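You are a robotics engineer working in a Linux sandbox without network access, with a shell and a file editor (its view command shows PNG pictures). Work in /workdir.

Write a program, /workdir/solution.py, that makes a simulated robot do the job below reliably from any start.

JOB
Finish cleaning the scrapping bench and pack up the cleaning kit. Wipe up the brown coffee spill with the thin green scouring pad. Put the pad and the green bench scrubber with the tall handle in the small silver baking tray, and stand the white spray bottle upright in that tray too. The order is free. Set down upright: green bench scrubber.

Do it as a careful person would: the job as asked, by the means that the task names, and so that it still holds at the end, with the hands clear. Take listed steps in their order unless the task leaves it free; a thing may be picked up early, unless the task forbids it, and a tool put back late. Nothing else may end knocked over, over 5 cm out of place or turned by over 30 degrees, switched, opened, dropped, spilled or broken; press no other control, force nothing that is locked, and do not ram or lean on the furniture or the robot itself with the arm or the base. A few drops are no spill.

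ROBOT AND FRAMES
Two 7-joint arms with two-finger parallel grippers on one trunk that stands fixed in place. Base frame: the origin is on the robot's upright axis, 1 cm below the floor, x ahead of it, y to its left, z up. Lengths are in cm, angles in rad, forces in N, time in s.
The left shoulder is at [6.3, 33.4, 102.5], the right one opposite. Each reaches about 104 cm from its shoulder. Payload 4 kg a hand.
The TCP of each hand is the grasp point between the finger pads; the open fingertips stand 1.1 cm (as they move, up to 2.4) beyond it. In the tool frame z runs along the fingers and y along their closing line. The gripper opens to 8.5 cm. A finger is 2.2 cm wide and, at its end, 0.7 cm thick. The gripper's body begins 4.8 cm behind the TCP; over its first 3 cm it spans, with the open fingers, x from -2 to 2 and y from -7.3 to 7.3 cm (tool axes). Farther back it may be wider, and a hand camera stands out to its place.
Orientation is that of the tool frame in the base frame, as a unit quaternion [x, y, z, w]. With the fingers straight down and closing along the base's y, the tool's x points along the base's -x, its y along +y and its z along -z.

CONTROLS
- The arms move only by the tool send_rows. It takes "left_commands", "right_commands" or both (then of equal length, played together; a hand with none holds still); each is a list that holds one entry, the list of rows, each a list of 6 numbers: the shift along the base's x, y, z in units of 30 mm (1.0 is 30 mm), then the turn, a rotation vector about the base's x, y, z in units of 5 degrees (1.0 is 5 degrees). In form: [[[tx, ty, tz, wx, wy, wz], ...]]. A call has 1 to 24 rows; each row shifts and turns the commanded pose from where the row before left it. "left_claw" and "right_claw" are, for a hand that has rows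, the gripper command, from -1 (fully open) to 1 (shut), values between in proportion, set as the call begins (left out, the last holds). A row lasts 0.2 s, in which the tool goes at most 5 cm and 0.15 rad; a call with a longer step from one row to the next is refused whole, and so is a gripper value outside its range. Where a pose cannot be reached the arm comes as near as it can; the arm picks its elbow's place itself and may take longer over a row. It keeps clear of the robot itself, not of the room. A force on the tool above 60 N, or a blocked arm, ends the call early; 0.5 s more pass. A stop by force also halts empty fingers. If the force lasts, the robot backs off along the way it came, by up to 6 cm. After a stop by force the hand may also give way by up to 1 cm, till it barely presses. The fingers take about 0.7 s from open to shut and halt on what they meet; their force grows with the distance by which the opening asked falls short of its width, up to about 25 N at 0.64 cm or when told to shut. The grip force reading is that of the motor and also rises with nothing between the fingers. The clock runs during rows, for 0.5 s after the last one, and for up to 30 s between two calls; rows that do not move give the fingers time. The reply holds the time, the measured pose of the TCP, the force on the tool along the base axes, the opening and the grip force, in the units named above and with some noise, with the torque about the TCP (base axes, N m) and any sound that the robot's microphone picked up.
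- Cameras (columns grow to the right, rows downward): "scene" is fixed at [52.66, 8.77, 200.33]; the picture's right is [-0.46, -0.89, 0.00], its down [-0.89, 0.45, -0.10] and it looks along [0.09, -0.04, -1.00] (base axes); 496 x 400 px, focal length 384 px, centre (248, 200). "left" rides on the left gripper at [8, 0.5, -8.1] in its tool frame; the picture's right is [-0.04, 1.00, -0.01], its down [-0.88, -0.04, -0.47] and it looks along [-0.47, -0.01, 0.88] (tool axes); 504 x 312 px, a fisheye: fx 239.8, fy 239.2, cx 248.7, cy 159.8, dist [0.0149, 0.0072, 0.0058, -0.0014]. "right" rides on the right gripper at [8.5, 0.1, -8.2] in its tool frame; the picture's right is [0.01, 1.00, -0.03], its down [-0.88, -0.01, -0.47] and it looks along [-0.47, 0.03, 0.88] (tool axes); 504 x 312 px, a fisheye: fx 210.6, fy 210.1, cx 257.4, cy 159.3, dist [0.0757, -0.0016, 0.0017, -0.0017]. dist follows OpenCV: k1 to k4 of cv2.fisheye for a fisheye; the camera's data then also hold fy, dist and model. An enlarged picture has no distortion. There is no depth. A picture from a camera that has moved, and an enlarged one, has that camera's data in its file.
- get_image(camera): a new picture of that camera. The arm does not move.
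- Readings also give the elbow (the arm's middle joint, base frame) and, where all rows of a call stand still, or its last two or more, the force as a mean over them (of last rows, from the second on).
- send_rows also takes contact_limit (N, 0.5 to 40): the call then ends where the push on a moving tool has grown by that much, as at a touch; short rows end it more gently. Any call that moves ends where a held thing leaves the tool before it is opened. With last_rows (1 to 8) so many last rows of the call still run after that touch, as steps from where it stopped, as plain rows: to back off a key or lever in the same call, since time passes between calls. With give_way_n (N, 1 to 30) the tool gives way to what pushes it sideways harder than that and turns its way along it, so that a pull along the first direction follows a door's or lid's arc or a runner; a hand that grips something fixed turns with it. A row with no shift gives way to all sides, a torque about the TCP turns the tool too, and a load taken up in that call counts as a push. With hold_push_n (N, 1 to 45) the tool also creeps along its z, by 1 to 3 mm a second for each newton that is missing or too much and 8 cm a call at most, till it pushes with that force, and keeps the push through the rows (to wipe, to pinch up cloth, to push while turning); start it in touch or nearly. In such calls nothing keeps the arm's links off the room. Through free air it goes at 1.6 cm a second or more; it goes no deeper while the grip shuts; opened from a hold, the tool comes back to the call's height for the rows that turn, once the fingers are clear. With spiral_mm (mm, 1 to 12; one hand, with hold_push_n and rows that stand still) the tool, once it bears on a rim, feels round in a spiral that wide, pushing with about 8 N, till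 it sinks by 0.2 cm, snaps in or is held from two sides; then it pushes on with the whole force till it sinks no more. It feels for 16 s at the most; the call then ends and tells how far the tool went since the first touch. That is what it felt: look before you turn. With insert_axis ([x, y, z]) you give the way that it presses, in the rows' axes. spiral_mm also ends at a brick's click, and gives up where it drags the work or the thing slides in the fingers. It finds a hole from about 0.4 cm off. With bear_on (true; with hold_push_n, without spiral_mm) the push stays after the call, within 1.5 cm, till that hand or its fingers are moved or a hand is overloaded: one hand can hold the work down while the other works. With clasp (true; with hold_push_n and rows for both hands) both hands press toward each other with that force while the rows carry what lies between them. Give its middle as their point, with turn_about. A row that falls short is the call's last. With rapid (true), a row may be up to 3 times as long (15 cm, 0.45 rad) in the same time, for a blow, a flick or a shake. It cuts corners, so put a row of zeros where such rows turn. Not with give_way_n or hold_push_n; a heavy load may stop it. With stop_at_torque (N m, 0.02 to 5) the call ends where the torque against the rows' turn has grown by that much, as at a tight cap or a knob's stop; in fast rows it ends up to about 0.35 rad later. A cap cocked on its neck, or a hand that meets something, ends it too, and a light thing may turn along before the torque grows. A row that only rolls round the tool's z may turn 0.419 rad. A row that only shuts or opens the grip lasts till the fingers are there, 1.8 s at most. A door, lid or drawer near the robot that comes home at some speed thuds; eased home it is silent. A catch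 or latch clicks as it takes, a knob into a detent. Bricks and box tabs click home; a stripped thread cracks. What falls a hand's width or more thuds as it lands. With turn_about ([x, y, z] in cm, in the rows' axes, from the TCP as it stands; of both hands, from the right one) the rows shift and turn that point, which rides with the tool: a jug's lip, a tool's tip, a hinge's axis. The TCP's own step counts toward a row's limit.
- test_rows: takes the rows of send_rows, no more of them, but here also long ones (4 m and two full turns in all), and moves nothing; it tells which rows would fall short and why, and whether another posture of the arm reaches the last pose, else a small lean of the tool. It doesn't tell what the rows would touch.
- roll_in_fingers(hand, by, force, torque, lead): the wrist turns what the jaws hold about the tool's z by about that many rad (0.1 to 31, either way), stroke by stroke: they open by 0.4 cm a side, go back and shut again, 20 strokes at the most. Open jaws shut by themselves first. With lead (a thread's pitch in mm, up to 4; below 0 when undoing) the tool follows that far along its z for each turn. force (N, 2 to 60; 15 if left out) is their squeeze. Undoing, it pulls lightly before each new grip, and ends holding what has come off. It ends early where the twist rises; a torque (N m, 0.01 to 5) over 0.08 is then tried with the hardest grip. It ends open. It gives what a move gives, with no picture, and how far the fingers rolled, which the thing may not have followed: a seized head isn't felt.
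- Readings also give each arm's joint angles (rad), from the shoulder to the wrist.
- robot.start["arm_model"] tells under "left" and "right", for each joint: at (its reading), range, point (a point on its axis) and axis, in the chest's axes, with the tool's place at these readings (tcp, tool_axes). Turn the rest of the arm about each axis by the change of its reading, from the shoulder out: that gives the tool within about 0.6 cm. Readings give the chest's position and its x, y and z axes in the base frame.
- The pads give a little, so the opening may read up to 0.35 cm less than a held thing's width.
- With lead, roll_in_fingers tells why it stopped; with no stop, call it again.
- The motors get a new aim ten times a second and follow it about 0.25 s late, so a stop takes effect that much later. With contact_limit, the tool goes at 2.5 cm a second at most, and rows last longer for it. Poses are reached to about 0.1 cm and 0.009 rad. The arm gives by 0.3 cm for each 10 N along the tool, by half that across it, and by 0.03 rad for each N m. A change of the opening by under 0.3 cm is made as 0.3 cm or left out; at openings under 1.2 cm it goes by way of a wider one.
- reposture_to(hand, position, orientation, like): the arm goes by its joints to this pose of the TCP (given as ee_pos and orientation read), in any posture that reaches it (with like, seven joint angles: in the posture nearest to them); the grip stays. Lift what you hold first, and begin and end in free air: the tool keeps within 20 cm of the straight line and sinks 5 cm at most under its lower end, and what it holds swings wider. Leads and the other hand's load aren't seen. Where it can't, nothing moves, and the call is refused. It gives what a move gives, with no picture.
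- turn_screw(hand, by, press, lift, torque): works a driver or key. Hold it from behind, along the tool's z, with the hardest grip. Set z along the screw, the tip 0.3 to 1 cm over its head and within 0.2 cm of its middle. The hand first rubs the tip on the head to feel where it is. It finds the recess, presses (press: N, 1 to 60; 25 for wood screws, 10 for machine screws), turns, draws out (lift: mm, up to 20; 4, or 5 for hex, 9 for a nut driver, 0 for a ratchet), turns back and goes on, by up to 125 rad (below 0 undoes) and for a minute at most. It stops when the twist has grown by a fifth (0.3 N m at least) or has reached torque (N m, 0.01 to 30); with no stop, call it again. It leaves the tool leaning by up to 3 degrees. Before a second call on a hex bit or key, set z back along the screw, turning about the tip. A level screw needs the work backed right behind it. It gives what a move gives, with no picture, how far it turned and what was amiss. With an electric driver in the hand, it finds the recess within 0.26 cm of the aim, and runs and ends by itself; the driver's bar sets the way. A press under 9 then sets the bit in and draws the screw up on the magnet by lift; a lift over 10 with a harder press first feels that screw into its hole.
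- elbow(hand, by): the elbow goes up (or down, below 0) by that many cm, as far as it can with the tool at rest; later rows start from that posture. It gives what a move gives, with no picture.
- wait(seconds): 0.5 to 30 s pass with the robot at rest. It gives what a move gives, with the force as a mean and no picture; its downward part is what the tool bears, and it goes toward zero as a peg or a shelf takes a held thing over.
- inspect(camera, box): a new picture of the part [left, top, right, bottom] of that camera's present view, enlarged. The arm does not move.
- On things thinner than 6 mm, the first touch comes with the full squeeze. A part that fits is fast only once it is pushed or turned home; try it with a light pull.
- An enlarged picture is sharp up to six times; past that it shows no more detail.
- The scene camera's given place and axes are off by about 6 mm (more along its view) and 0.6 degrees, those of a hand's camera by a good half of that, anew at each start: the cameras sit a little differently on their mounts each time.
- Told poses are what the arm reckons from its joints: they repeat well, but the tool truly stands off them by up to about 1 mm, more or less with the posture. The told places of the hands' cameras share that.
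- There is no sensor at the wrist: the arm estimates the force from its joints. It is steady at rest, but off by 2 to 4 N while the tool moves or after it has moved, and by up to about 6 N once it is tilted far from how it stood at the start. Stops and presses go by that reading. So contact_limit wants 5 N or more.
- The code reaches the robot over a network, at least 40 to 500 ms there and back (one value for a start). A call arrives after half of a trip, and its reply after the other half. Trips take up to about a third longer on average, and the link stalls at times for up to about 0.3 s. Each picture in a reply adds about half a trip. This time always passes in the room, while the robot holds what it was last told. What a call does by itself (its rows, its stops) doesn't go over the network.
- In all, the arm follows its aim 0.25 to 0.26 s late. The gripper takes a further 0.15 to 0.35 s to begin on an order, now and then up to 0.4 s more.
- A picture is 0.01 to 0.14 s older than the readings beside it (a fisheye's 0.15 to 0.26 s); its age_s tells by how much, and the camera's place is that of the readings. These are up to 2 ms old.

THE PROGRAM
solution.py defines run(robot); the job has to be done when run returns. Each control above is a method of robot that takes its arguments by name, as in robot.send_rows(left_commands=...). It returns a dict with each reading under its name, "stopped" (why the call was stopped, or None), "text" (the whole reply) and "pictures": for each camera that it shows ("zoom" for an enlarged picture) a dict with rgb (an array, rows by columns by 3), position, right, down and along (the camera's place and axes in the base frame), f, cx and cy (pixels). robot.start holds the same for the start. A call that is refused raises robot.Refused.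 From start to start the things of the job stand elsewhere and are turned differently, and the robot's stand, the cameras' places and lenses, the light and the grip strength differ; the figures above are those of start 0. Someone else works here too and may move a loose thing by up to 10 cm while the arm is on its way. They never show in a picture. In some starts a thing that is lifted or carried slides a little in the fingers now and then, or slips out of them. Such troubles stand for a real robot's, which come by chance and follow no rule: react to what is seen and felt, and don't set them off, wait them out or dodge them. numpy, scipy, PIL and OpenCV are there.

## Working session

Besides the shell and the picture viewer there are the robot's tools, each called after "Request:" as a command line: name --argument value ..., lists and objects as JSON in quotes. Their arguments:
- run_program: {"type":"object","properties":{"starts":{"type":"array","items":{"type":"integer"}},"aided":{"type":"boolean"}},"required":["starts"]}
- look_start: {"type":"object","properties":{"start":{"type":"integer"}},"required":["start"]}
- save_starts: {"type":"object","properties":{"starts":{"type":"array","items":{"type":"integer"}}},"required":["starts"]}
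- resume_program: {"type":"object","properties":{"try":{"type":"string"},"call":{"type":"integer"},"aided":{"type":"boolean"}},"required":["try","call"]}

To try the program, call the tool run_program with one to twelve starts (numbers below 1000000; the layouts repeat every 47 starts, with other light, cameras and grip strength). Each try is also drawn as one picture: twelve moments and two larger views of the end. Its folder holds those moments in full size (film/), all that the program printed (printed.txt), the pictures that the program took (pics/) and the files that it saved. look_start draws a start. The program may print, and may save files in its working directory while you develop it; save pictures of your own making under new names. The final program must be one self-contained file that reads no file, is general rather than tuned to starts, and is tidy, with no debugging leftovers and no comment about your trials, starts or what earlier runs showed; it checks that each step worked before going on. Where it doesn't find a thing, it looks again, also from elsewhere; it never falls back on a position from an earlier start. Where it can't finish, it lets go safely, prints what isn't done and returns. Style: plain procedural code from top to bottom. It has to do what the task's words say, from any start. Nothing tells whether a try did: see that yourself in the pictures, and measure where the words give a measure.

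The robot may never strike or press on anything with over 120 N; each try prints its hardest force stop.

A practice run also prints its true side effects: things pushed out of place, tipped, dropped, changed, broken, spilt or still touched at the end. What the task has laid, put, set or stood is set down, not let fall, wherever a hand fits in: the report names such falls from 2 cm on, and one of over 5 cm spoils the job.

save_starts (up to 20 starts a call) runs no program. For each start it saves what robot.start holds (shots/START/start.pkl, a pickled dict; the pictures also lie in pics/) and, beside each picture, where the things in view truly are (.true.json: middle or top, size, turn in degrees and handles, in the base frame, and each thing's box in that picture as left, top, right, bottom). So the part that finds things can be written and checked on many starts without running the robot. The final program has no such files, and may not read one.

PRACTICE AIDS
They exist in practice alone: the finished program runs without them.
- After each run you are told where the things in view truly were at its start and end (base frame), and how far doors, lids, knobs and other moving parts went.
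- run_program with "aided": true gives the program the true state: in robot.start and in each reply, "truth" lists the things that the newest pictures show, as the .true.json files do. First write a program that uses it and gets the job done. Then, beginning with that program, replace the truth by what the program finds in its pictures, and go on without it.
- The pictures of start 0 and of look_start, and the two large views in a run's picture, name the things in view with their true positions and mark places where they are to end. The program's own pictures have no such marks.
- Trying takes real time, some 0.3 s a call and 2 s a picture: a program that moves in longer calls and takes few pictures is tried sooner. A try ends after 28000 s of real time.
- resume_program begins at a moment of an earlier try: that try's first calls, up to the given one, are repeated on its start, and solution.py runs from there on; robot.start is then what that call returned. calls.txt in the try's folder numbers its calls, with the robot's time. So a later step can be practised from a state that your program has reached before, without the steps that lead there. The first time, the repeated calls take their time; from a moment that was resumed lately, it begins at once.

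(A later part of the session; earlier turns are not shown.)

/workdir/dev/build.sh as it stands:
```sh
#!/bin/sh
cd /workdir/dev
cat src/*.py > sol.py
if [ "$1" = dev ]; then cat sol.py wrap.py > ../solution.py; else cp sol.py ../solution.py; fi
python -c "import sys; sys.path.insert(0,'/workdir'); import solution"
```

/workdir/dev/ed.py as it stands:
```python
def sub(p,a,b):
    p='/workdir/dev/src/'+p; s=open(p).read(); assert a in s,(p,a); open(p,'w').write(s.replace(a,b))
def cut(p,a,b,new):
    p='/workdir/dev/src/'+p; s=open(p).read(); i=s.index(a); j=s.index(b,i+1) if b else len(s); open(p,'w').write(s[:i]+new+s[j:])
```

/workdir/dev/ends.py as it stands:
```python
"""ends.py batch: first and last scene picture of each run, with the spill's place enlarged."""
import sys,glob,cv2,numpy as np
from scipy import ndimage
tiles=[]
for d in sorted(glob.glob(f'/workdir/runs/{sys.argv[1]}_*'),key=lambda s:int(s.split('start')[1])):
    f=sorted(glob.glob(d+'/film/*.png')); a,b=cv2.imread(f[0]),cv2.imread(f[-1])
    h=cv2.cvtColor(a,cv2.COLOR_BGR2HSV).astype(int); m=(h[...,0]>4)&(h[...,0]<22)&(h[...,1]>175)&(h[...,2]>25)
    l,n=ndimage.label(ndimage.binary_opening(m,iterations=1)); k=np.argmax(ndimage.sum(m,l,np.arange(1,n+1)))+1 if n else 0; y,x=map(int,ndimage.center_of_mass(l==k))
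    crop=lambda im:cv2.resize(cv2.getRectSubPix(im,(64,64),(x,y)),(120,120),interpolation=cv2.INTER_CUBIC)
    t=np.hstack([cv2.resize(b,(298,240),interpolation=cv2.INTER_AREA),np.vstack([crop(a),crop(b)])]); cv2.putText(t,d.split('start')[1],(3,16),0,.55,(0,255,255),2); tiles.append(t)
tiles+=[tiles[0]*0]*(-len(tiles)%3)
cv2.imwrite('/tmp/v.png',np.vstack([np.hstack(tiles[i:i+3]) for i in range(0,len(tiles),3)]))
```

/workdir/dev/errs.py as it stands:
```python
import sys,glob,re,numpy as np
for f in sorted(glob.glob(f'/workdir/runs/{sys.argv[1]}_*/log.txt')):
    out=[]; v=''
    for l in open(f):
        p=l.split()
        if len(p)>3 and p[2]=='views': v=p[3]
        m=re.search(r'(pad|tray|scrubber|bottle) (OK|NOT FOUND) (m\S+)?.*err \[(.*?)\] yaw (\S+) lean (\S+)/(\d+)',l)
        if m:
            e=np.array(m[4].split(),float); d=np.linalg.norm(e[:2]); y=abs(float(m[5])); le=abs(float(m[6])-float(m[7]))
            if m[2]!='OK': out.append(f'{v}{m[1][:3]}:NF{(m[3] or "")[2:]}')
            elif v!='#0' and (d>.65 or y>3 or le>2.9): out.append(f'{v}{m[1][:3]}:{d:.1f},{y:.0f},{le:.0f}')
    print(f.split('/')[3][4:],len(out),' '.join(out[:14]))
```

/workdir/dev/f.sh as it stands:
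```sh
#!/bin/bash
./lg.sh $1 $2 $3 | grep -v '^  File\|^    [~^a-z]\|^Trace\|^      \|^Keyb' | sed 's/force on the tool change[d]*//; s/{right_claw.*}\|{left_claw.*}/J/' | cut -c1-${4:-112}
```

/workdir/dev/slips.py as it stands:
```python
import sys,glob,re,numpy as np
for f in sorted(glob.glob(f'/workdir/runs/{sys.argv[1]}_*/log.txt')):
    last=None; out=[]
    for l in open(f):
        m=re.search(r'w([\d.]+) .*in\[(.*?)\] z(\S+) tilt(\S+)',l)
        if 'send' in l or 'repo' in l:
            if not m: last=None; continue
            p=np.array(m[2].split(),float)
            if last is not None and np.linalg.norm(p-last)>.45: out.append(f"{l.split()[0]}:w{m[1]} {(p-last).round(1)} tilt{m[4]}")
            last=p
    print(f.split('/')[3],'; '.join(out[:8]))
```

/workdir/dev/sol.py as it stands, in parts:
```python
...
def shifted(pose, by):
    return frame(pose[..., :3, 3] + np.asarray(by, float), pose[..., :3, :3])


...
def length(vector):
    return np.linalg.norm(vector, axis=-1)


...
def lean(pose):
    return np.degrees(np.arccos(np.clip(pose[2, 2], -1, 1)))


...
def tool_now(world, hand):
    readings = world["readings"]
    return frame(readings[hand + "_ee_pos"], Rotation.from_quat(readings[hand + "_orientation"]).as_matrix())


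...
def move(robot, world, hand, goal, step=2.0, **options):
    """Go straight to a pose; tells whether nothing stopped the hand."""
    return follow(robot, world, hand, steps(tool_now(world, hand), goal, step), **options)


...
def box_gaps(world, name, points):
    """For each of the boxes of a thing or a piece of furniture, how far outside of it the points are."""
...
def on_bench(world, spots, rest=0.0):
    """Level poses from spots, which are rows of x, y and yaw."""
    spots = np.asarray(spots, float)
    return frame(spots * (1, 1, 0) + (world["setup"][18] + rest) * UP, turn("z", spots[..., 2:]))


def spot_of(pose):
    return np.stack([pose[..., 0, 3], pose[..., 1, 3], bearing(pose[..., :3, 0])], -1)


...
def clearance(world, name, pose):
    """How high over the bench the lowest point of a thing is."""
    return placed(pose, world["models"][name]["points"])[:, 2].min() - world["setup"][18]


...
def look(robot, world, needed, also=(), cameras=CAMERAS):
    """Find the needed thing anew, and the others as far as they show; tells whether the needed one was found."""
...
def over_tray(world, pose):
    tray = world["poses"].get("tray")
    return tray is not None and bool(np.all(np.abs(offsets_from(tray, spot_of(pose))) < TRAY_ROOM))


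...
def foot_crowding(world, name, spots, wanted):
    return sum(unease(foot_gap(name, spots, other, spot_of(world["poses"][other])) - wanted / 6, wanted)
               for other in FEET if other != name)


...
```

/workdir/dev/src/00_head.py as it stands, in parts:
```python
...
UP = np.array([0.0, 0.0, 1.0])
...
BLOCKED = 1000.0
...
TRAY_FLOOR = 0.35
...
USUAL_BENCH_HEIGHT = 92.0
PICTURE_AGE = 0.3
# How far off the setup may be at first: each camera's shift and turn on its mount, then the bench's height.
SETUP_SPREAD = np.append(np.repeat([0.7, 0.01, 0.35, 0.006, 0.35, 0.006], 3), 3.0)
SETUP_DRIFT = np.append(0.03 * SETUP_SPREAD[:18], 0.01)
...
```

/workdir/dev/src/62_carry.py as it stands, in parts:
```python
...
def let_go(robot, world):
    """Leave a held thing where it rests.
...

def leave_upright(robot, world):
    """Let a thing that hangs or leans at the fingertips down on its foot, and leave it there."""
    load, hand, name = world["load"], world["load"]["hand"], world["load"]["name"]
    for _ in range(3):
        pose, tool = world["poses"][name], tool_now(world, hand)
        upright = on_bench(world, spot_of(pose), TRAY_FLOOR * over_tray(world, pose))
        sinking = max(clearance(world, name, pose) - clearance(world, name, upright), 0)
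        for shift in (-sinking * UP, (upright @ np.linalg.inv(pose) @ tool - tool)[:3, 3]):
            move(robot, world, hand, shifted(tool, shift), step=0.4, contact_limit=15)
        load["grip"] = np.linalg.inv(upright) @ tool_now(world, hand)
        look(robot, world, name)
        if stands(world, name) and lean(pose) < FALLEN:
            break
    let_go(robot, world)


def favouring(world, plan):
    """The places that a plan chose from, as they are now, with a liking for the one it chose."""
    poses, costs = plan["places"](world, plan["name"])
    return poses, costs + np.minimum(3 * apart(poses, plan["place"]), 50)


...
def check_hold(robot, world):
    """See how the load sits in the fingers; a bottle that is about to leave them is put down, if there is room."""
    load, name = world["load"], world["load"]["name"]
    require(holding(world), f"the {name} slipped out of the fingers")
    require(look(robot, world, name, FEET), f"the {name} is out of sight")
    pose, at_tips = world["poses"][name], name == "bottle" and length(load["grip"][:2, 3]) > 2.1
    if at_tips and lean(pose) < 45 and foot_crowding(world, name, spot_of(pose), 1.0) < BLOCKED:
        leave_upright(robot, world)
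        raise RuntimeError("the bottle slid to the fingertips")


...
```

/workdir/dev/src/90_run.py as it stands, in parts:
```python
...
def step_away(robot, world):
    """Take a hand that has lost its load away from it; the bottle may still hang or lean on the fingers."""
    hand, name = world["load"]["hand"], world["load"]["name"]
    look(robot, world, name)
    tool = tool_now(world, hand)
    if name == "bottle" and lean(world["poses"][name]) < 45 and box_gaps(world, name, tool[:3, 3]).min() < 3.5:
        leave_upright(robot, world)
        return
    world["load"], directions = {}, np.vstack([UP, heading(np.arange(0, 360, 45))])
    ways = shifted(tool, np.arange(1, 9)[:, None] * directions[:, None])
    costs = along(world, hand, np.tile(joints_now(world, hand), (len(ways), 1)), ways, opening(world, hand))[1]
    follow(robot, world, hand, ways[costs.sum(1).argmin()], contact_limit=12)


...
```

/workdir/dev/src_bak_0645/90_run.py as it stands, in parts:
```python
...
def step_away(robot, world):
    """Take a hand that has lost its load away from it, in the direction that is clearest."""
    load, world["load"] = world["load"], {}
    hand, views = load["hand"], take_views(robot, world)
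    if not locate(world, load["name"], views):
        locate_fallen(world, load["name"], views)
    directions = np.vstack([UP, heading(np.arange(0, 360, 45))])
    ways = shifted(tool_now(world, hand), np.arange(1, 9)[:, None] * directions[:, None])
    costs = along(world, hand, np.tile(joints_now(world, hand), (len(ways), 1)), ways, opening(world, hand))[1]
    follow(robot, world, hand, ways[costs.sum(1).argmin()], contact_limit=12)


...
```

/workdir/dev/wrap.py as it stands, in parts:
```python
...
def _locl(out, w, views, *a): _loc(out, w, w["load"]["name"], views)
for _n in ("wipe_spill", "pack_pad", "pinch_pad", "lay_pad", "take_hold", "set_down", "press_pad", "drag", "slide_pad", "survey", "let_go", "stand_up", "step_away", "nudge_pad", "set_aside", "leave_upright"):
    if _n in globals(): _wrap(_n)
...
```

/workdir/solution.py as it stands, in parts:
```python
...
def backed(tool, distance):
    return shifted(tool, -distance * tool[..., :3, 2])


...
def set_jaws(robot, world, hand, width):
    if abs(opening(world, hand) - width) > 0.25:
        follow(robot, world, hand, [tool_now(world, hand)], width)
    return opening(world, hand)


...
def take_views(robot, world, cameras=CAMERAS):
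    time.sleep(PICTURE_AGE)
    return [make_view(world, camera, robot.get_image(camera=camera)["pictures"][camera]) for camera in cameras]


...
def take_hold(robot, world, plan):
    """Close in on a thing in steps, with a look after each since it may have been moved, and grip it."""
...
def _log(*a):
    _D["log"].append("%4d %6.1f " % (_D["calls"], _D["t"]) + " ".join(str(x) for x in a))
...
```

Request:
run_program --starts '[94,96,98,99,100,101,102,103,106,107,110,111]' --aided true

```text
start 94: the program ran to its end; ended at 411 s after 230 calls; force stops 0; side effects: none; picture: runs/025_start94/film.png
truly, at the start (base frame, cm): scouring pad middle [84.2, -5.9, 92.1], turned 164.0 degrees; baking tray middle [62.2, 25.4, 92.6], turned 24.0 degrees; bench scrubber middle [90.3, 11.6, 101.8], turned 59.0 degrees; sanitiser bottle middle [83.4, -25.4, 105.1], turned -67.0 degrees
truly, at the end (base frame, cm): scouring pad middle [65.7, 31.3, 92.5], turned -156.0 degrees; baking tray middle [62.2, 25.4, 92.6], turned 24.0 degrees; bench scrubber middle [55.1, 22.1, 102.2], turned 114.0 degrees; sanitiser bottle middle [70.2, 23.1, 105.5], turned 25.0 degrees; sanitiser bottle trigger middle [66.9, 21.5, 114.5], turned to -0.0 degrees (shut 0.0, open 20.0)
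truly, parts that move: sanitiser bottle trigger turns from 0 (shut) to 20 (open) degrees: -0 at the start, -0 to -0 on the way, -0 at the end; mug cupboard right door turns from 0 (shut) to 105 (open) degrees: 0 at the start, 0 to 0 on the way, 0 at the end
410 Done: the spill is wiped up and the kit stands in the tray.
t 410 cpu 99

start 96: the program ran to its end; ended at 603 s after 313 calls; force stops 0; side effects: none; picture: runs/025_start96/film.png
truly, at the start (base frame, cm): scouring pad middle [80.4, 4.0, 93.1], turned -27.0 degrees; baking tray middle [62.3, 27.5, 93.6], turned 82.0 degrees; bench scrubber middle [92.8, 32.4, 102.8], turned 111.0 degrees; sanitiser bottle middle [89.2, -22.2, 106.1], turned 157.0 degrees
truly, at the end (base frame, cm): scouring pad middle [59.1, 34.4, 93.5], turned 82.0 degrees; baking tray middle [62.3, 27.6, 93.6], turned 82.0 degrees; bench scrubber middle [61.2, 19.8, 103.2], turned 172.0 degrees; sanitiser bottle middle [68.9, 33.0, 106.5], turned 81.0 degrees; sanitiser bottle trigger middle [68.3, 29.3, 115.5], turned to -0.0 degrees (shut 0.0, open 20.0)
truly, parts that move: mug cupboard right door turns from 0 (shut) to 105 (open) degrees: 0 at the start, 0 to 0 on the way, 0 at the end; sanitiser bottle trigger turns from 0 (shut) to 20 (open) degrees: -0 at the start, -0 to -0 on the way, -0 at the end; rinse tap lever turns from 0 (shut) to 60 (open) degrees: -0 at the start, -0 to -0 on the way, -0 at the end
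347 Trouble: the bottle slipped out of the fingers
602 Done: the spill is wiped up and the kit stands in the tray.
t 602 cpu 148

start 98: the program ran to its end; ended at 360 s after 196 calls; force stops 0; side effects: none; picture: runs/025_start98/film.png
truly, at the start (base frame, cm): scouring pad middle [81.5, -12.7, 92.8], turned 112.0 degrees; baking tray middle [65.8, 24.0, 93.4], turned 52.0 degrees; bench scrubber middle [95.6, 23.7, 102.5], turned -118.0 degrees; sanitiser bottle middle [91.4, -30.4, 105.9], turned -92.0 degrees
truly, at the end (base frame, cm): scouring pad middle [66.0, 30.8, 93.2], turned -128.0 degrees; baking tray middle [65.8, 24.0, 93.4], turned 52.0 degrees; bench scrubber middle [72.3, 23.1, 102.9], turned -127.0 degrees; sanitiser bottle middle [57.8, 18.0, 106.3], turned -38.0 degrees; sanitiser bottle trigger middle [55.0, 20.2, 115.3], turned to -0.0 degrees (shut 0.0, open 20.0)
truly, parts that move: sanitiser bottle trigger turns from 0 (shut) to 20 (open) degrees: -0 at the start, -0 to -0 on the way, -0 at the end
359 Done: the spill is wiped up and the kit stands in the tray.
t 359 cpu 88

start 99: the program ran to its end; ended at 450 s after 213 calls; force stops 0; side effects: none; picture: runs/025_start99/film.png
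truly, at the start (base frame, cm): scouring pad middle [73.4, -19.8, 92.0], turned -134.0 degrees; baking tray middle [57.8, 11.0, 92.5], turned -166.0 degrees; bench scrubber middle [89.7, 29.9, 101.7], turned -32.0 degrees; sanitiser bottle middle [75.9, -39.0, 105.0], turned 31.0 degrees
truly, at the end (base frame, cm): scouring pad middle [64.1, 8.5, 92.3], turned -166.0 degrees; baking tray middle [57.8, 11.0, 92.5], turned -166.0 degrees; bench scrubber middle [49.7, 9.0, 102.1], turned -76.0 degrees; sanitiser bottle middle [63.1, 18.1, 105.4], turned -166.0 degrees; sanitiser bottle trigger middle [66.7, 19.0, 114.4], turned to -0.0 degrees (shut 0.0, open 20.0)
truly, parts that move: sanitiser bottle trigger turns from 0 (shut) to 20 (open) degrees: -0 at the start, -0 to -0 on the way, -0 at the end
448 Done: the spill is wiped up and the kit stands in the tray.
t 448 cpu 91

start 100: the program ran to its end; ended at 492 s after 231 calls; force stops 0; side effects: none; picture: runs/025_start100/film.png
truly, at the start (base frame, cm): scouring pad middle [81.3, -21.3, 91.9], turned -103.0 degrees; baking tray middle [56.8, 26.1, 92.4], turned -81.0 degrees; bench scrubber middle [76.0, 26.4, 101.6], turned 94.0 degrees; sanitiser bottle middle [93.5, -15.2, 104.9], turned 126.0 degrees
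truly, at the end (base frame, cm): scouring pad middle [53.5, 19.7, 92.3], turned -81.0 degrees; baking tray middle [56.8, 26.1, 92.4], turned -81.0 degrees; bench scrubber middle [55.6, 33.9, 102.0], turned -172.0 degrees; sanitiser bottle middle [63.3, 20.4, 105.3], turned 98.0 degrees; sanitiser bottle trigger middle [63.9, 16.8, 114.3], turned to -0.0 degrees (shut 0.0, open 20.0)
truly, parts that move: sanitiser bottle trigger turns from 0 (shut) to 20 (open) degrees: -0 at the start, -0 to -0 on the way, -0 at the end
491 Done: the spill is wiped up and the kit stands in the tray.
t 491 cpu 96

start 101: the program ran to its end; ended at 372 s after 183 calls; force stops 0; side effects: none; picture: runs/025_start101/film.png
truly, at the start (base frame, cm): scouring pad middle [78.2, -23.6, 92.2], turned 111.0 degrees; baking tray middle [64.5, 20.3, 92.7], turned 50.0 degrees; bench scrubber middle [93.5, 15.1, 101.9], turned 152.0 degrees; sanitiser bottle middle [89.2, -15.8, 105.2], turned 100.0 degrees
truly, at the end (base frame, cm): scouring pad middle [65.4, 27.8, 92.6], turned -130.0 degrees; baking tray middle [64.5, 20.3, 92.7], turned 50.0 degrees; bench scrubber middle [59.5, 14.5, 102.3], turned 140.0 degrees; sanitiser bottle middle [73.0, 21.7, 105.6], turned 49.0 degrees; sanitiser bottle trigger middle [70.6, 18.9, 114.6], turned to -0.0 degrees (shut 0.0, open 20.0)
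truly, parts that move: sanitiser bottle trigger turns from 0 (shut) to 20 (open) degrees: -0 at the start, -0 to -0 on the way, -0 at the end
371 Done: the spill is wiped up and the kit stands in the tray.
t 371 cpu 80

start 102: the program ran to its end; ended at 384 s after 193 calls; force stops 0; side effects: none; picture: runs/025_start102/film.png
truly, at the start (base frame, cm): scouring pad middle [73.2, -11.5, 92.9], turned 147.0 degrees; baking tray middle [61.4, 14.1, 93.4], turned 168.0 degrees; bench scrubber middle [73.3, 35.0, 102.6], turned -145.0 degrees; sanitiser bottle middle [94.1, -36.8, 105.9], turned -157.0 degrees
truly, at the end (base frame, cm): scouring pad middle [66.1, 9.1, 93.3], turned 168.0 degrees; baking tray middle [61.4, 14.1, 93.4], turned 168.0 degrees; bench scrubber middle [53.7, 15.7, 103.0], turned -102.0 degrees; sanitiser bottle middle [69.4, 18.2, 106.3], turned 167.0 degrees
truly, parts that move: sanitiser bottle trigger turns from 0 (shut) to 20 (open) degrees: -0 at the start, -0 to -0 on the way, -0 at the end; mug cupboard right door turns from 0 (shut) to 105 (open) degrees: 0 at the start, 0 to 0 on the way, 0 at the end; rinse tap lever turns from 0 (shut) to 60 (open) degrees: -0 at the start, -0 to -0 on the way, -0 at the end
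383 Done: the spill is wiped up and the kit stands in the tray.
t 383 cpu 86

start 103: the program ran to its end; ended at 387 s after 202 calls; force stops 0; side effects: none; picture: runs/025_start103/film.png
truly, at the start (base frame, cm): scouring pad middle [58.4, -0.2, 91.8], turned -6.0 degrees; baking tray middle [60.4, 25.2, 92.3], turned 174.0 degrees; bench scrubber middle [87.0, -42.9, 101.5], turned 24.0 degrees; sanitiser bottle middle [91.0, 26.9, 104.8], turned -73.0 degrees
truly, at the end (base frame, cm): scouring pad middle [66.4, 28.9, 92.2], turned -7.0 degrees; baking tray middle [60.4, 25.2, 92.3], turned 174.0 degrees; bench scrubber middle [52.1, 26.3, 101.9], turned 84.0 degrees; sanitiser bottle middle [66.7, 18.9, 105.2], turned 175.0 degrees; sanitiser bottle trigger middle [70.3, 18.5, 114.3], turned to -0.0 degrees (shut 0.0, open 20.0)
truly, parts that move: sanitiser bottle trigger turns from 0 (shut) to 20 (open) degrees: -0 at the start, -0 to -0 on the way, -0 at the end; rinse tap lever turns from 0 (shut) to 60 (open) degrees: -0 at the start, -0 to -0 on the way, -0 at the end
386 Done: the spill is wiped up and the kit stands in the tray.
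t 386 cpu 86

start 106: the program ran to its end; ended at 483 s after 209 calls; force stops 0; side effects: none; picture: runs/025_start106/film.png
truly, at the start (base frame, cm): scouring pad middle [83.2, -41.8, 92.2], turned -173.0 degrees; baking tray middle [85.2, 3.9, 92.7], turned -133.0 degrees; bench scrubber middle [93.1, -25.1, 101.9], turned 42.0 degrees; sanitiser bottle middle [69.7, -76.9, 105.2], turned 56.0 degrees
truly, at the end (base frame, cm): scouring pad middle [80.9, -4.1, 92.6], turned 136.0 degrees; baking tray middle [85.2, 3.8, 92.7], turned -133.0 degrees; bench scrubber middle [90.6, 10.3, 102.3], turned 137.0 degrees; sanitiser bottle middle [83.5, 5.5, 105.6], turned 137.0 degrees; sanitiser bottle trigger middle [86.2, 3.0, 114.7], turned to -0.0 degrees (shut 0.0, open 20.0)
truly, parts that move: sanitiser bottle trigger turns from 0 (shut) to 20 (open) degrees: -0 at the start, -0 to -0 on the way, -0 at the end; rinse tap lever turns from 0 (shut) to 60 (open) degrees: -0 at the start, -0 to -0 on the way, -0 at the end
481 Done: the spill is wiped up and the kit stands in the tray.
t 481 cpu 87

start 107: the program ran to its end; ended at 384 s after 200 calls; force stops 0; side effects: none; picture: runs/025_start107/film.png
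truly, at the start (base frame, cm): scouring pad middle [73.0, -15.7, 92.0], turned -107.0 degrees; baking tray middle [66.6, 22.8, 92.5], turned 79.0 degrees; bench scrubber middle [94.4, 13.1, 101.7], turned -35.0 degrees; sanitiser bottle middle [87.6, -14.8, 105.0], turned -7.0 degrees
truly, at the end (base frame, cm): scouring pad middle [63.7, 29.7, 92.4], turned 78.0 degrees; baking tray middle [66.7, 22.8, 92.5], turned 79.0 degrees; bench scrubber middle [65.2, 15.2, 102.1], turned -11.0 degrees; sanitiser bottle middle [73.5, 27.8, 105.4], turned 78.0 degrees; sanitiser bottle trigger middle [72.7, 24.2, 114.4], turned to -0.0 degrees (shut 0.0, open 20.0)
truly, parts that move: sanitiser bottle trigger turns from 0 (shut) to 20 (open) degrees: -0 at the start, -0 to -0 on the way, -0 at the end
383 Done: the spill is wiped up and the kit stands in the tray.
t 383 cpu 88

start 110: the program ran to its end; ended at 386 s after 195 calls; force stops 0; side effects: none; picture: runs/025_start110/film.png
truly, at the start (base frame, cm): scouring pad middle [49.6, -62.8, 92.8], turned -173.0 degrees; baking tray middle [54.8, -34.0, 93.3], turned -47.0 degrees; bench scrubber middle [94.1, -39.5, 102.5], turned -58.0 degrees; sanitiser bottle middle [54.1, -90.5, 105.8], turned 116.0 degrees
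truly, at the end (base frame, cm): scouring pad middle [61.3, -35.8, 93.2], turned 129.0 degrees; baking tray middle [54.8, -34.0, 93.3], turned -47.0 degrees; bench scrubber middle [49.1, -27.9, 102.9], turned -137.0 degrees; sanitiser bottle middle [54.6, -43.0, 106.2], turned 132.0 degrees; sanitiser bottle trigger middle [57.1, -45.7, 115.3], turned to -0.0 degrees (shut 0.0, open 20.0)
truly, parts that move: mug cupboard right door turns from 0 (shut) to 105 (open) degrees: 0 at the start, 0 to 0 on the way, 0 at the end; sanitiser bottle trigger turns from 0 (shut) to 20 (open) degrees: -0 at the start, -0 to -0 on the way, -0 at the end
339 Trouble: the bottle is out of sight
386 Done: the spill is wiped up and the kit stands in the tray.
t 386 cpu 91

start 111: the program ran to its end; ended at 400 s after 208 calls; force stops 0; side effects: none; picture: runs/025_start111/film.png
truly, at the start (base frame, cm): scouring pad middle [74.6, -14.4, 92.4], turned 99.0 degrees; baking tray middle [64.9, 26.1, 93.0], turned -145.0 degrees; bench scrubber middle [93.2, 10.8, 102.1], turned -132.0 degrees; sanitiser bottle middle [96.3, -7.4, 105.5], turned -46.0 degrees
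truly, at the end (base frame, cm): scouring pad middle [71.7, 26.1, 92.8], turned 35.0 degrees; baking tray middle [64.9, 26.1, 93.0], turned -145.0 degrees; bench scrubber middle [58.3, 21.8, 102.5], turned -55.0 degrees; sanitiser bottle middle [66.9, 35.0, 105.9], turned 32.0 degrees; sanitiser bottle trigger middle [63.8, 33.1, 114.9], turned to -0.0 degrees (shut 0.0, open 20.0)
truly, parts that move: sanitiser bottle trigger turns from 0 (shut) to 20 (open) degrees: -0 at the start, -0 to -0 on the way, -0 at the end
399 Done: the spill is wiped up and the kit stands in the tray.
t 399 cpu 83
```

```bash
cd /workdir/dev && python slips.py 025; python errs.py 025 | cut -c1-200; ./f.sh 025_start96 0 400 130 | grep -B8 -A34 "Trouble" | grep -v "^[0-9]* repo\|set_down\|pad m" | cut -c1-120; echo; ./f.sh 025_start110 0 400 130 | grep -B8 -A5 "Trouble" | cut -c1-120; python ends.py 025
```

```text
025_start100 
025_start101 
025_start102 
025_start103 
025_start106 
025_start107 
025_start110 80:w0.44 [-0.5  0.   0.3] tilt51
025_start111 
025_start94 156:w3.52 [-0.5  0.  -0.1] tilt1
025_start96 84:w0.44 [0.1 0.  0.6] tilt50; 176:w0.00 [-0.4  0.4  2.7] tilt4; 180:w0.00 [-14.9  -8.9  12.6] tilt91; 181:w0.00 [ 4.5 -0.3  0.1] tilt91; 186:w0.00 [ 8.5 -3.6  2.1] tilt91; 187:w0.00 [ 5.8 -2.7  1.5] tilt91; 192:w0.00 [ 0.5  0.3 -0.1] tilt91; 226:w3.08 [-0.3  0.   0.4] tilt7
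025_start98 
025_start99 
start100 0 
start101 1 #13pad:NF.33
start102 1 #13pad:NF.24
start103 1 #13pad:NF.15
start106 1 #13pad:NF.18
start107 1 #16pad:NF.24
start110 6 #14pad:NF.18 #19bot:0.3,3,0 #29bot:1.3,2,2 #30bot:0.9,2,3 #31bot:NF.33 #31bot:NF
start111 1 #14pad:NF.18
start94 1 #21pad:NF.21
start96 4 #16pad:NF.45 #33bot:1.0,0,2 #34bot:NF.40 #34bot:NF
start98 1 #15pad:NF.37
start99 1 #17pad:NF.18
    #31 bottle m0.62 [88.8 -22.2 156.9] err [-0.1 -0.1 0.1] yaw -0.1 
167 send r 1 [87.9 -22.4 111.7] F[-6 2 2] w3.04 J
168 send r 7 [87.9 -22.4 116.1] F[-3 -2 -6] w3.04 in[-5.6 0.1 1.4] z17.8 tilt0
    #32 bottle m0.52 [89.4 -22.7 156.6] err [0.1 -0.3 -0.0] yaw -0.4 lean 2.2/0
172 send r 8 [77.6 -18.7 116.2] F[-3 -0 -6] w3.04 in[-5.7 0.1 1.4] z17.8 tilt2
    #33 bottle m0.50 [79.1 -20.4 141.0] err [0.2 -1.0 0.1] yaw -0.0 lean 4.0/2
176 send r 11 [63.5 -13.3 116.4] F[-2 0 -6] w0.00 in[-6.1 0.5 4.1] z17.3 tilt4
176 PRINT Trouble: the bottle slipped out of the fingers
176 step_away
    #34 bottle NOT FOUND m0.40 [64.1 -14.0 120.4] err [-15.9 -7.1 12.6] yaw 1.4 lean 0.7/103
    #34 bottle NOT FOUND [64.1 -14.0 120.4] err [-15.9 -7.1 12.6] yaw 1.4 lean 0.7/103
179 leave_upright
180 send r 11 [63.4 -13.3 116.3] F[-4 0 2] w0.00 {cl: 15} STOP1 held thing left the tool; in[-21.0 -8.4 16.7] z2.6 tilt9
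181 send r 11 [63.2 -13.2 111.9] F[-3 -2 2] w0.00 {cl: 15} in[-16.5 -8.7 16.8] z2.6 tilt91
    #35 bottle m0.65 [69.2 -15.3 116.8] err [-0.2 0.1 0.5] yaw -0.2 lean 91.0/91
185 send r 1 [63.2 -13.2 111.9] F[-3 -2 2] w0.00 {cl: 15} in[-16.4 -8.7 16.9] z2.6 tilt91
186 send r 24 [59.6 -14.8 103.2] F[-4 -2 2] w0.00 {cl: 15} in[-7.9 -12.3 19.0] z2.6 tilt91
187 send r 24 [57.1 -16.0 97.4] F[-3 -1 1] w0.00 {cl: 15} STOP20  in[-2.1 -15.0 20.5] z2.6 tilt91
    #36 bottle m0.67 [69.2 -15.3 116.5] err [-0.2 -0.0 0.4] yaw -0.5 lean 91.1/91
191 send r 1 [57.1 -16.0 97.4] F[-2 -1 1] w0.00 {cl: 15} in[-2.1 -14.9 20.6] z2.6 tilt91
192 send r 24 [57.3 -15.9 97.3] F[-5 -0 4] w0.00 {cl: 15} STOP3  in[-1.6 -14.6 20.5] z2.6 tilt91
    #37 bottle m0.67 [69.2 -15.2 116.5] err [-0.1 0.0 0.5] yaw -0.5 lean 91.1/91
195 let_go
196 send r 1 [57.3 -15.9 97.3] F[-5 -0 5] w1.60 J
197 send r 1 [57.3 -15.9 97.3] F[-5 -0 5] w1.60
198 send r 7 [54.0 -14.7 97.4] F[-3 1 2] w1.60
201 send r 5 [47.9 -12.4 98.2] F[-4 -0 2] w1.60
    #39 bottle m0.71 [69.2 -15.2 116.4] err [-0.2 0.0 0.5] yaw -0.6 lean 91.1/91
207 send r 1 [44.9 -34.7 130.3] F[-3 0 2] w6.00 J
207 survey
211 stand_up
211 take_hold
    #41 bottle m0.61 [69.4 -15.2 116.6] err [0.0 0.1 0.2] yaw -0.4 lean 91.1/91
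218 send r 9 [82.9 -6.3 100.4] F[-2 1 4] w6.00 {cl: 12}
    #42 bottle m0.65 [69.5 -15.4 117.2] err [0.1 0.0 0.2] yaw 0.2 lean 91.1/91

159 send r 7 [53.6 -89.4 115.8] F[-1 -2 -9] w3.04 in[-5.4 0.1 2.4] z17.8 tilt1
159 set_down
    #29 bottle m0.38 [53.4 -88.4 114.5] err [-0.5 1.2 -0.7] yaw -1.5 lean 3.4/1
163 send r 9 [53.8 -78.0 116.8] F[-0 -1 -9] w3.04 in[-5.3 0.0 2.3] z18.9 tilt4
    #30 bottle m0.36 [54.4 -78.5 118.4] err [-0.3 0.8 -1.0] yaw -1.6 lean 0.8/4
167 send r 13 [62.0 -59.2 116.9] F[-1 -0 -9] w3.04 in[-5.4 0.1 2.4] z19.0 tilt3
    #31 bottle NOT FOUND m0.33 [62.4 -59.5 124.4] err [-0.5 0.7 -0.9] yaw -1.6 lean 0.2/3
    #31 bottle NOT FOUND [62.4 -59.5 124.4] err [-0.5 0.7 -0.9] yaw -1.6 lean 0.2/3
170 PRINT Trouble: the bottle is out of sight
170 set_down
    #32 bottle m0.33 [62.8 -59.9 124.9] err [-0.1 0.5 -1.1] yaw -1.1 lean 1.0/3
174 send r 12 [54.0 -42.7 117.0] F[-2 -2 -9] w3.04 in[-5.4 0.0 2.3] z19.1 tilt2
    #33 bottle m0.56 [55.4 -43.9 134.7] err [-0.1 0.2 -0.2] yaw 0.7 lean 3.3/2
178 send r 2 [53.9 -42.6 116.0] F[-2 -2 -8] w3.04 in[-5.4 0.0 2.3] z18.0 tilt1
```

View /tmp/v.png

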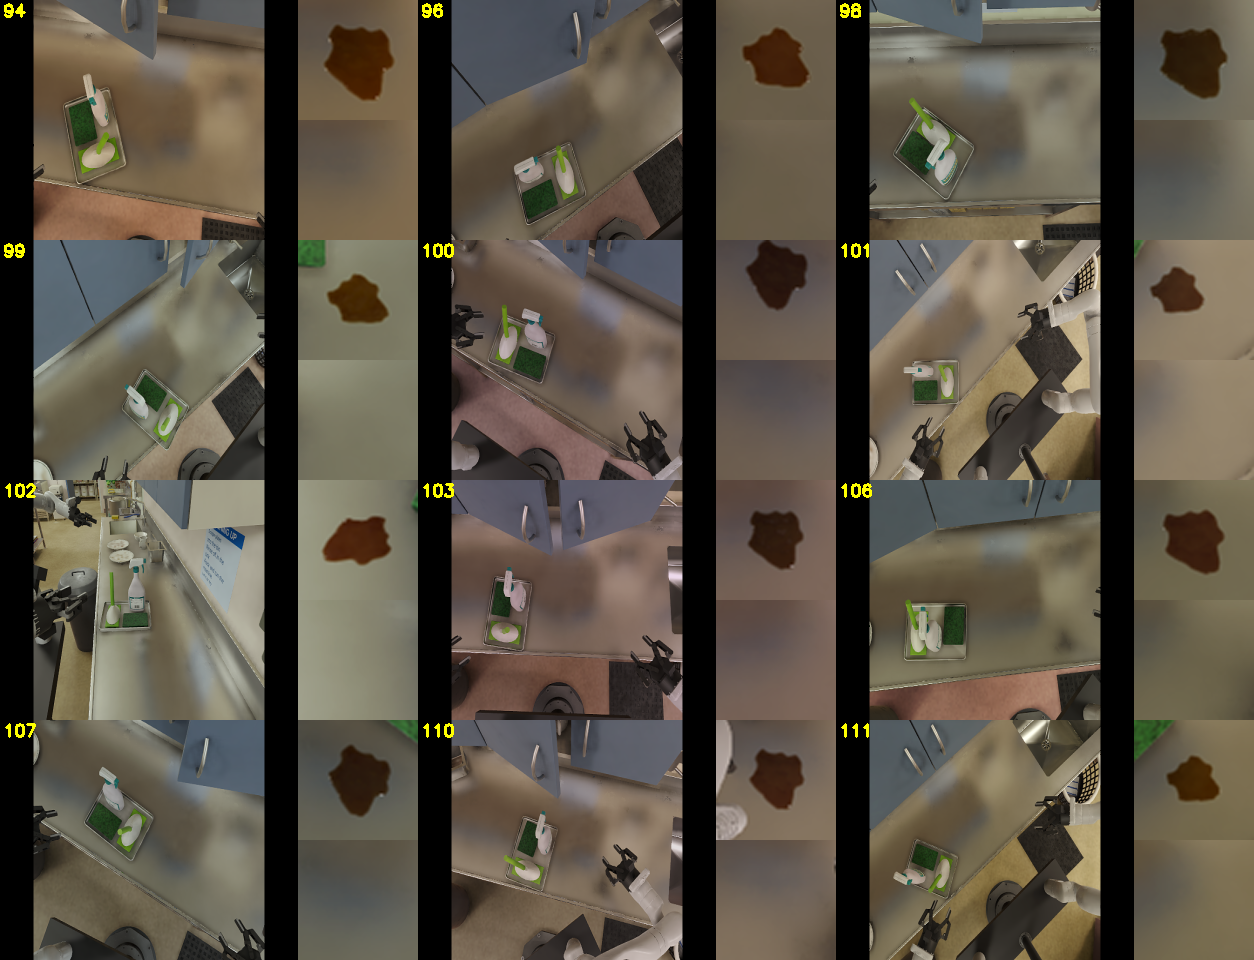

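```bash
cd /workdir/dev && cat > tq.py <<'EOF'
from ed import *
cut('62_carry.py', 'def leave_upright(', 'def favouring(', '''def at_fingers(world):
    """Whether the load is the bottle, and that more or less upright within touch of the fingers."""
    name, tool = world["load"]["name"], tool_now(world, world["load"]["hand"])
    return name == "bottle" and lean(world["poses"][name]) < 45 and box_gaps(world, name, tool[:3, 3]).min() < 3.5


def set_upright(robot, world):
    """Let a bottle that hangs or leans at the fingertips down on its foot."""
    load, hand, name = world["load"], world["load"]["hand"], world["load"]["name"]
    for _ in range(3):
        pose, tool = world["poses"][name], tool_now(world, hand)
        upright = on_bench(world, spot_of(pose), TRAY_FLOOR * over_tray(world, pose))
        righting = (upright @ np.linalg.inv(pose) @ tool - tool)[:3, 3]
        if not at_fingers(world) or length(righting) < 0.8:
            return
        sinking = max(clearance(world, name, pose) - clearance(world, name, upright), 0)
        for shift in (-sinking * UP, righting):
            move(robot, world, hand, shifted(tool, shift), step=0.4, contact_limit=15)
        load["grip"] = np.linalg.inv(upright) @ tool_now(world, hand)
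        look(robot, world, name)


''')
sub('62_carry.py','''    if at_tips and lean(pose) < 45 and foot_crowding(world, name, spot_of(pose), 1.0) < BLOCKED:
        leave_upright(robot, world)
''','''    if at_tips and foot_crowding(world, name, spot_of(world["poses"][name]), 1.0) < BLOCKED:
        set_upright(robot, world)
        let_go(robot, world)
''')
sub('62_carry.py','''    pose, at_tips = world["poses"][name], name == "bottle" and length(load["grip"][:2, 3]) > 2.1
''','''    at_tips = at_fingers(world) and length(load["grip"][:2, 3]) > 2.1
''')
sub('90_run.py','''    look(robot, world, name)
    tool = tool_now(world, hand)
    if name == "bottle" and lean(world["poses"][name]) < 45 and box_gaps(world, name, tool[:3, 3]).min() < 3.5:
        leave_upright(robot, world)
        return
''','''    world["readings"] = robot.wait(seconds=SETTLING_TIME)
    look(robot, world, name)
    set_upright(robot, world)
    if at_fingers(world):
        let_go(robot, world)
        return
''')
sub('90_run.py','ways = shifted(tool, np.arange','ways = shifted(tool_now(world, hand), np.arange')
sub('00_head.py','PICTURE_AGE = 0.3\n','PICTURE_AGE = 0.3\nSETTLING_TIME = 1.5\n')
EOF
python tq.py; sed -i 's/"leave_upright"/"set_upright"/' wrap.py; ls ../runs | cut -d_ -f1 | uniq -c | tr '\n' ' '; for f in ../runs/00[3-9]*/log.txt ../runs/01[0-2]*/log.txt; do echo -n "$(echo $f | cut -d/ -f3): "; grep -A1 "_claw': 1.0" $f | grep -o "w[0-9.]* \|in\[.*" | tr '\n' ' ' | cut -c1-200; echo; done | head -40;  ./f.sh 023_start53 0 400 130 | grep -B4 "Trouble" | grep send
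```

```text
      1 003       1 004       1 005       1 006       1 007       1 008       1 009       1 010       1 011       1 012      12 013       4 014      12 015       1 016       1 017       8 018      12 019       8 020       8 021       1 022       8 023      10 024      12 025 00[3-9]*: 
01[0-2]*: 
55 send l 1 [83.3 8.6 105.3] F[1 2 -1] w2.15 J
56 send l 7 [83.4 8.7 109.0] F[3 1 0] w0.00 STOP6 held thing left the tool; in[-7.9 -0.9 1.5] z10.2 tilt0
169 send l 1 [83.3 8.4 105.3] F[2 2 0] w2.20 J
170 send l 7 [83.3 8.4 109.7] F[1 2 -2] w0.00 STOP7 held thing left the tool; in[-8.7 -0.9 1.2] z10.2 tilt0
190 send l 1 [84.2 7.8 105.3] F[2 4 -1] w2.15 J
191 send l 7 [84.2 7.9 108.6] F[2 4 -1] w0.00 STOP6 held thing left the tool; in[-7.4 -0.9 1.4] z10.2 tilt0grep: ../runs/00[3-9]*/log.txt: No such file or directory
grep: ../runs/01[0-2]*/log.txt: No such file or directory
```

```bash
cd /workdir/dev && ./f.sh 023_start53 0 400 130 | grep -A1 "w2.[0-9]* J$" | grep send; ./f.sh 024_start71 0 400 130 | grep -A1 "w2.[0-9]* J$" | grep "send . 7"; python slips.py 013 | cut -c1-260; python slips.py 015 | cut -c1-260
```

```text
17 send l 1 [75.7 22.9 105.7] F[2 1 -2] w2.15 J
18 send l 7 [75.6 22.8 110.1] F[2 2 -4] w2.15 in[-5.4 -1.0 0.3] z14.4 tilt0
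55 send l 1 [83.3 8.6 105.3] F[1 2 -1] w2.15 J
56 send l 7 [83.4 8.7 109.0] F[3 1 0] w0.00 STOP6 held thing left the tool; in[-7.9 -0.9 1.5] z10.2 tilt0
76 send l 1 [84.4 7.6 105.4] F[3 2 -0] w2.15 J
77 send l 7 [84.4 7.6 109.8] F[1 2 -2] w2.15 in[-5.0 -1.1 -1.0] z14.6 tilt0
107 send l 1 [83.3 8.4 105.3] F[2 2 -1] w2.15 J
108 send l 7 [83.3 8.4 109.8] F[2 3 -2] w2.15 in[-4.9 -1.1 -0.9] z14.6 tilt1
138 send l 1 [83.3 8.4 105.4] F[3 4 -1] w2.15 J
139 send l 7 [83.3 8.3 109.7] F[1 2 -2] w2.15 in[-5.0 -1.1 -0.9] z14.5 tilt0
169 send l 1 [83.3 8.4 105.3] F[2 2 0] w2.20 J
170 send l 7 [83.3 8.4 109.7] F[1 2 -2] w0.00 STOP7 held thing left the tool; in[-8.7 -0.9 1.2] z10.2 tilt0
190 send l 1 [84.2 7.8 105.3] F[2 4 -1] w2.15 J
191 send l 7 [84.2 7.9 108.6] F[2 4 -1] w0.00 STOP6 held thing left the tool; in[-7.4 -0.9 1.4] z10.2 tilt0
20 send l 7 [84.4 23.7 110.2] F[-0 -0 -4] w2.21 in[-5.3 -1.6 1.2] z14.3 tilt0
63 send l 7 [83.4 19.2 109.9] F[-0 -1 -6] w2.18 in[-5.1 -1.5 -0.7] z14.5 tilt0
97 send l 7 [83.3 19.0 109.9] F[-0 1 -4] w2.18 in[-5.2 -1.4 -0.7] z14.5 tilt0
131 send l 7 [83.2 19.1 109.9] F[1 -0 -4] w2.21 in[-5.0 -1.5 -0.7] z14.6 tilt0
164 send l 7 [83.2 19.1 109.8] F[0 0 -5] w2.21 in[-6.1 -2.0 2.4] z12.7 tilt11
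206 send l 7 [83.3 19.1 109.8] F[1 -1 -4] w2.18 in[-5.1 -1.4 -0.7] z14.5 tilt0
240 send l 7 [83.2 18.9 109.8] F[2 0 -6] w2.18 in[-5.0 -1.4 -0.8] z14.5 tilt0
274 send l 7 [83.2 18.9 109.8] F[0 -2 -4] w2.18 in[-4.9 -1.4 -0.7] z14.6 tilt0
015_start0 
015_start1 165:w2.95 [-1.   0.  -0.5] tilt1; 169:w2.92 [ 0.   0.  -1.3] tilt2
015_start10 
015_start12 
015_start14 
015_start17 
015_start21 73:w0.00 [-5.5 -3.2  2.6] tilt18
015_start24 155:w3.12 [-0.5 -0.1  0.3] tilt1; 164:w3.25 [-2.1  0.3 -1.9] tilt11
015_start26 111:w3.01 [-0.5  0.1 -0.1] tilt2
015_start28 93:w0.48 [0.1 0.  0.6] tilt50; 133:w2.41 [-5.4  0.  -4.3] tilt14
015_start4 
015_start5 
```

```bash
cd /workdir/dev && cat > depth.py <<'EOF'


_LIMIT = 420
_todo = ["bottle", "scrubber"]
def left_to_do(world):
    return _todo[:1]
def carry(robot, world, plan):
    take_hold(robot, world, plan); h, name = plan["hand"], plan["name"]; _todo.pop(0)
    for deeper in (0, 0.4, 0.8, 1.2, 1.8):
        _log("TEST deeper", name, deeper)
        set_jaws(robot, world, h, 5); look(robot, world, name); T = backed(on_bench(world, spot_of(world["poses"][name])) @ plan["grip"], -deeper)
        move(robot, world, h, T, step=0.5); set_jaws(robot, world, h, 0)
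        move(robot, world, h, shifted(T, 3 * UP), step=0.7); take_views(robot, world)
        move(robot, world, h, T, step=0.4)
    let_go(robot, world)
EOF
./build.sh dev; cat depth.py >> ../solution.py
```

```text
(no output)
```

Request:
run_program --starts '[47,49,58,65]' --aided true

```text
start 47: the program ran to its end; ended at 270 s after 178 calls; force stops 0; side effects: scouring pad was laid on the spill, not wiped over it; picture: runs/026_start47/film.png
truly, at the start (base frame, cm): scouring pad middle [84.2, -5.9, 92.8], turned 164.0 degrees; baking tray middle [62.2, 25.4, 93.3], turned 24.0 degrees; bench scrubber middle [90.3, 11.6, 102.5], turned 59.0 degrees; sanitiser bottle middle [83.4, -25.4, 105.8], turned -67.0 degrees
truly, at the end (base frame, cm): scouring pad middle [84.2, -5.9, 92.8], turned 164.0 degrees; baking tray middle [62.2, 25.4, 93.3], turned 24.0 degrees; bench scrubber middle [90.2, 11.3, 102.5], turned 58.0 degrees; sanitiser bottle middle [83.8, -25.5, 105.8], turned -66.0 degrees; sanitiser bottle trigger middle [82.3, -22.2, 114.8], turned to -0.0 degrees (shut 0.0, open 20.0)
truly, parts that move: sanitiser bottle trigger turns from 0 (shut) to 20 (open) degrees: -0 at the start, -0 to -0 on the way, -0 at the end
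268 Done: the spill is wiped up and the kit stands in the tray.
t 268 cpu 31

start 49: the program ran to its end; ended at 296 s after 177 calls; force stops 0; side effects: scouring pad was laid on the spill, not wiped over it; picture: runs/026_start49/film.png
truly, at the start (base frame, cm): scouring pad middle [80.4, 4.0, 91.9], turned -27.0 degrees; baking tray middle [62.3, 27.5, 92.4], turned 82.0 degrees; bench scrubber middle [92.8, 32.4, 101.6], turned 111.0 degrees; sanitiser bottle middle [89.2, -22.2, 104.9], turned 157.0 degrees
truly, at the end (base frame, cm): scouring pad middle [80.4, 4.0, 91.9], turned -27.0 degrees; baking tray middle [62.3, 27.5, 92.4], turned 82.0 degrees; bench scrubber middle [95.7, 30.8, 101.6], turned 105.0 degrees; sanitiser bottle middle [90.1, -21.9, 104.9], turned 173.0 degrees
truly, parts that move: sanitiser bottle trigger turns from 0 (shut) to 20 (open) degrees: -0 at the start, -0 to -0 on the way, -0 at the end
293 Done: the spill is wiped up and the kit stands in the tray.
t 293 cpu 31

start 58: the program ran to its end; ended at 242 s after 170 calls; force stops 0; side effects: scouring pad was laid on the spill, not wiped over it; picture: runs/026_start58/film.png
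truly, at the start (base frame, cm): scouring pad middle [91.1, -4.5, 91.9], turned 168.0 degrees; baking tray middle [64.2, 14.6, 92.5], turned 3.0 degrees; bench scrubber middle [88.2, 16.8, 101.6], turned -82.0 degrees; sanitiser bottle middle [80.2, -15.6, 104.9], turned 16.0 degrees; sanitiser bottle trigger middle [76.6, -16.6, 114.0], turned to -0.0 degrees (shut 0.0, open 20.0)
truly, at the end (base frame, cm): scouring pad middle [91.1, -4.5, 91.9], turned 168.0 degrees; baking tray middle [64.2, 14.6, 92.5], turned 3.0 degrees; bench scrubber middle [88.4, 17.0, 101.6], turned -83.0 degrees; sanitiser bottle middle [70.2, -16.5, 105.0], turned 46.0 degrees; sanitiser bottle trigger middle [67.7, -19.1, 114.0], turned to -0.0 degrees (shut 0.0, open 20.0)
truly, parts that move: sanitiser bottle trigger turns from 0 (shut) to 20 (open) degrees: -0 at the start, -0 to -0 on the way, -0 at the end; rinse tap lever turns from 0 (shut) to 60 (open) degrees: -0 at the start, -0 to -0 on the way, -0 at the end
240 Done: the spill is wiped up and the kit stands in the tray.
t 240 cpu 33

start 65: the program ran to its end; ended at 322 s after 184 calls; force stops 0; side effects: scouring pad was laid on the spill, not wiped over it; picture: runs/026_start65/film.png
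truly, at the start (base frame, cm): scouring pad middle [65.2, 8.6, 92.1], turned 20.0 degrees; baking tray middle [51.2, 36.8, 92.6], turned 69.0 degrees; bench scrubber middle [90.5, -19.8, 101.8], turned 97.0 degrees; sanitiser bottle middle [80.6, 37.2, 105.1], turned -88.0 degrees
truly, at the end (base frame, cm): scouring pad middle [65.2, 8.6, 92.1], turned 20.0 degrees; baking tray middle [51.2, 36.8, 92.6], turned 69.0 degrees; bench scrubber middle [90.5, -19.4, 101.8], turned 96.0 degrees; sanitiser bottle middle [80.9, 36.9, 105.1], turned -83.0 degrees; sanitiser bottle trigger middle [80.4, 40.5, 114.2], turned to -0.0 degrees (shut 0.0, open 20.0)
truly, parts that move: sanitiser bottle trigger turns from 0 (shut) to 20 (open) degrees: -0 at the start, -0 to -0 on the way, -0 at the end; mug cupboard left door turns from 0 (shut) to 105 (open) degrees: 0 at the start, 0 to 0 on the way, 0 at the end; rinse tap lever turns from 0 (shut) to 60 (open) degrees: -0 at the start, -0 to -0 on the way, -0 at the end
319 Done: the spill is wiped up and the kit stands in the tray.
t 319 cpu 32
```

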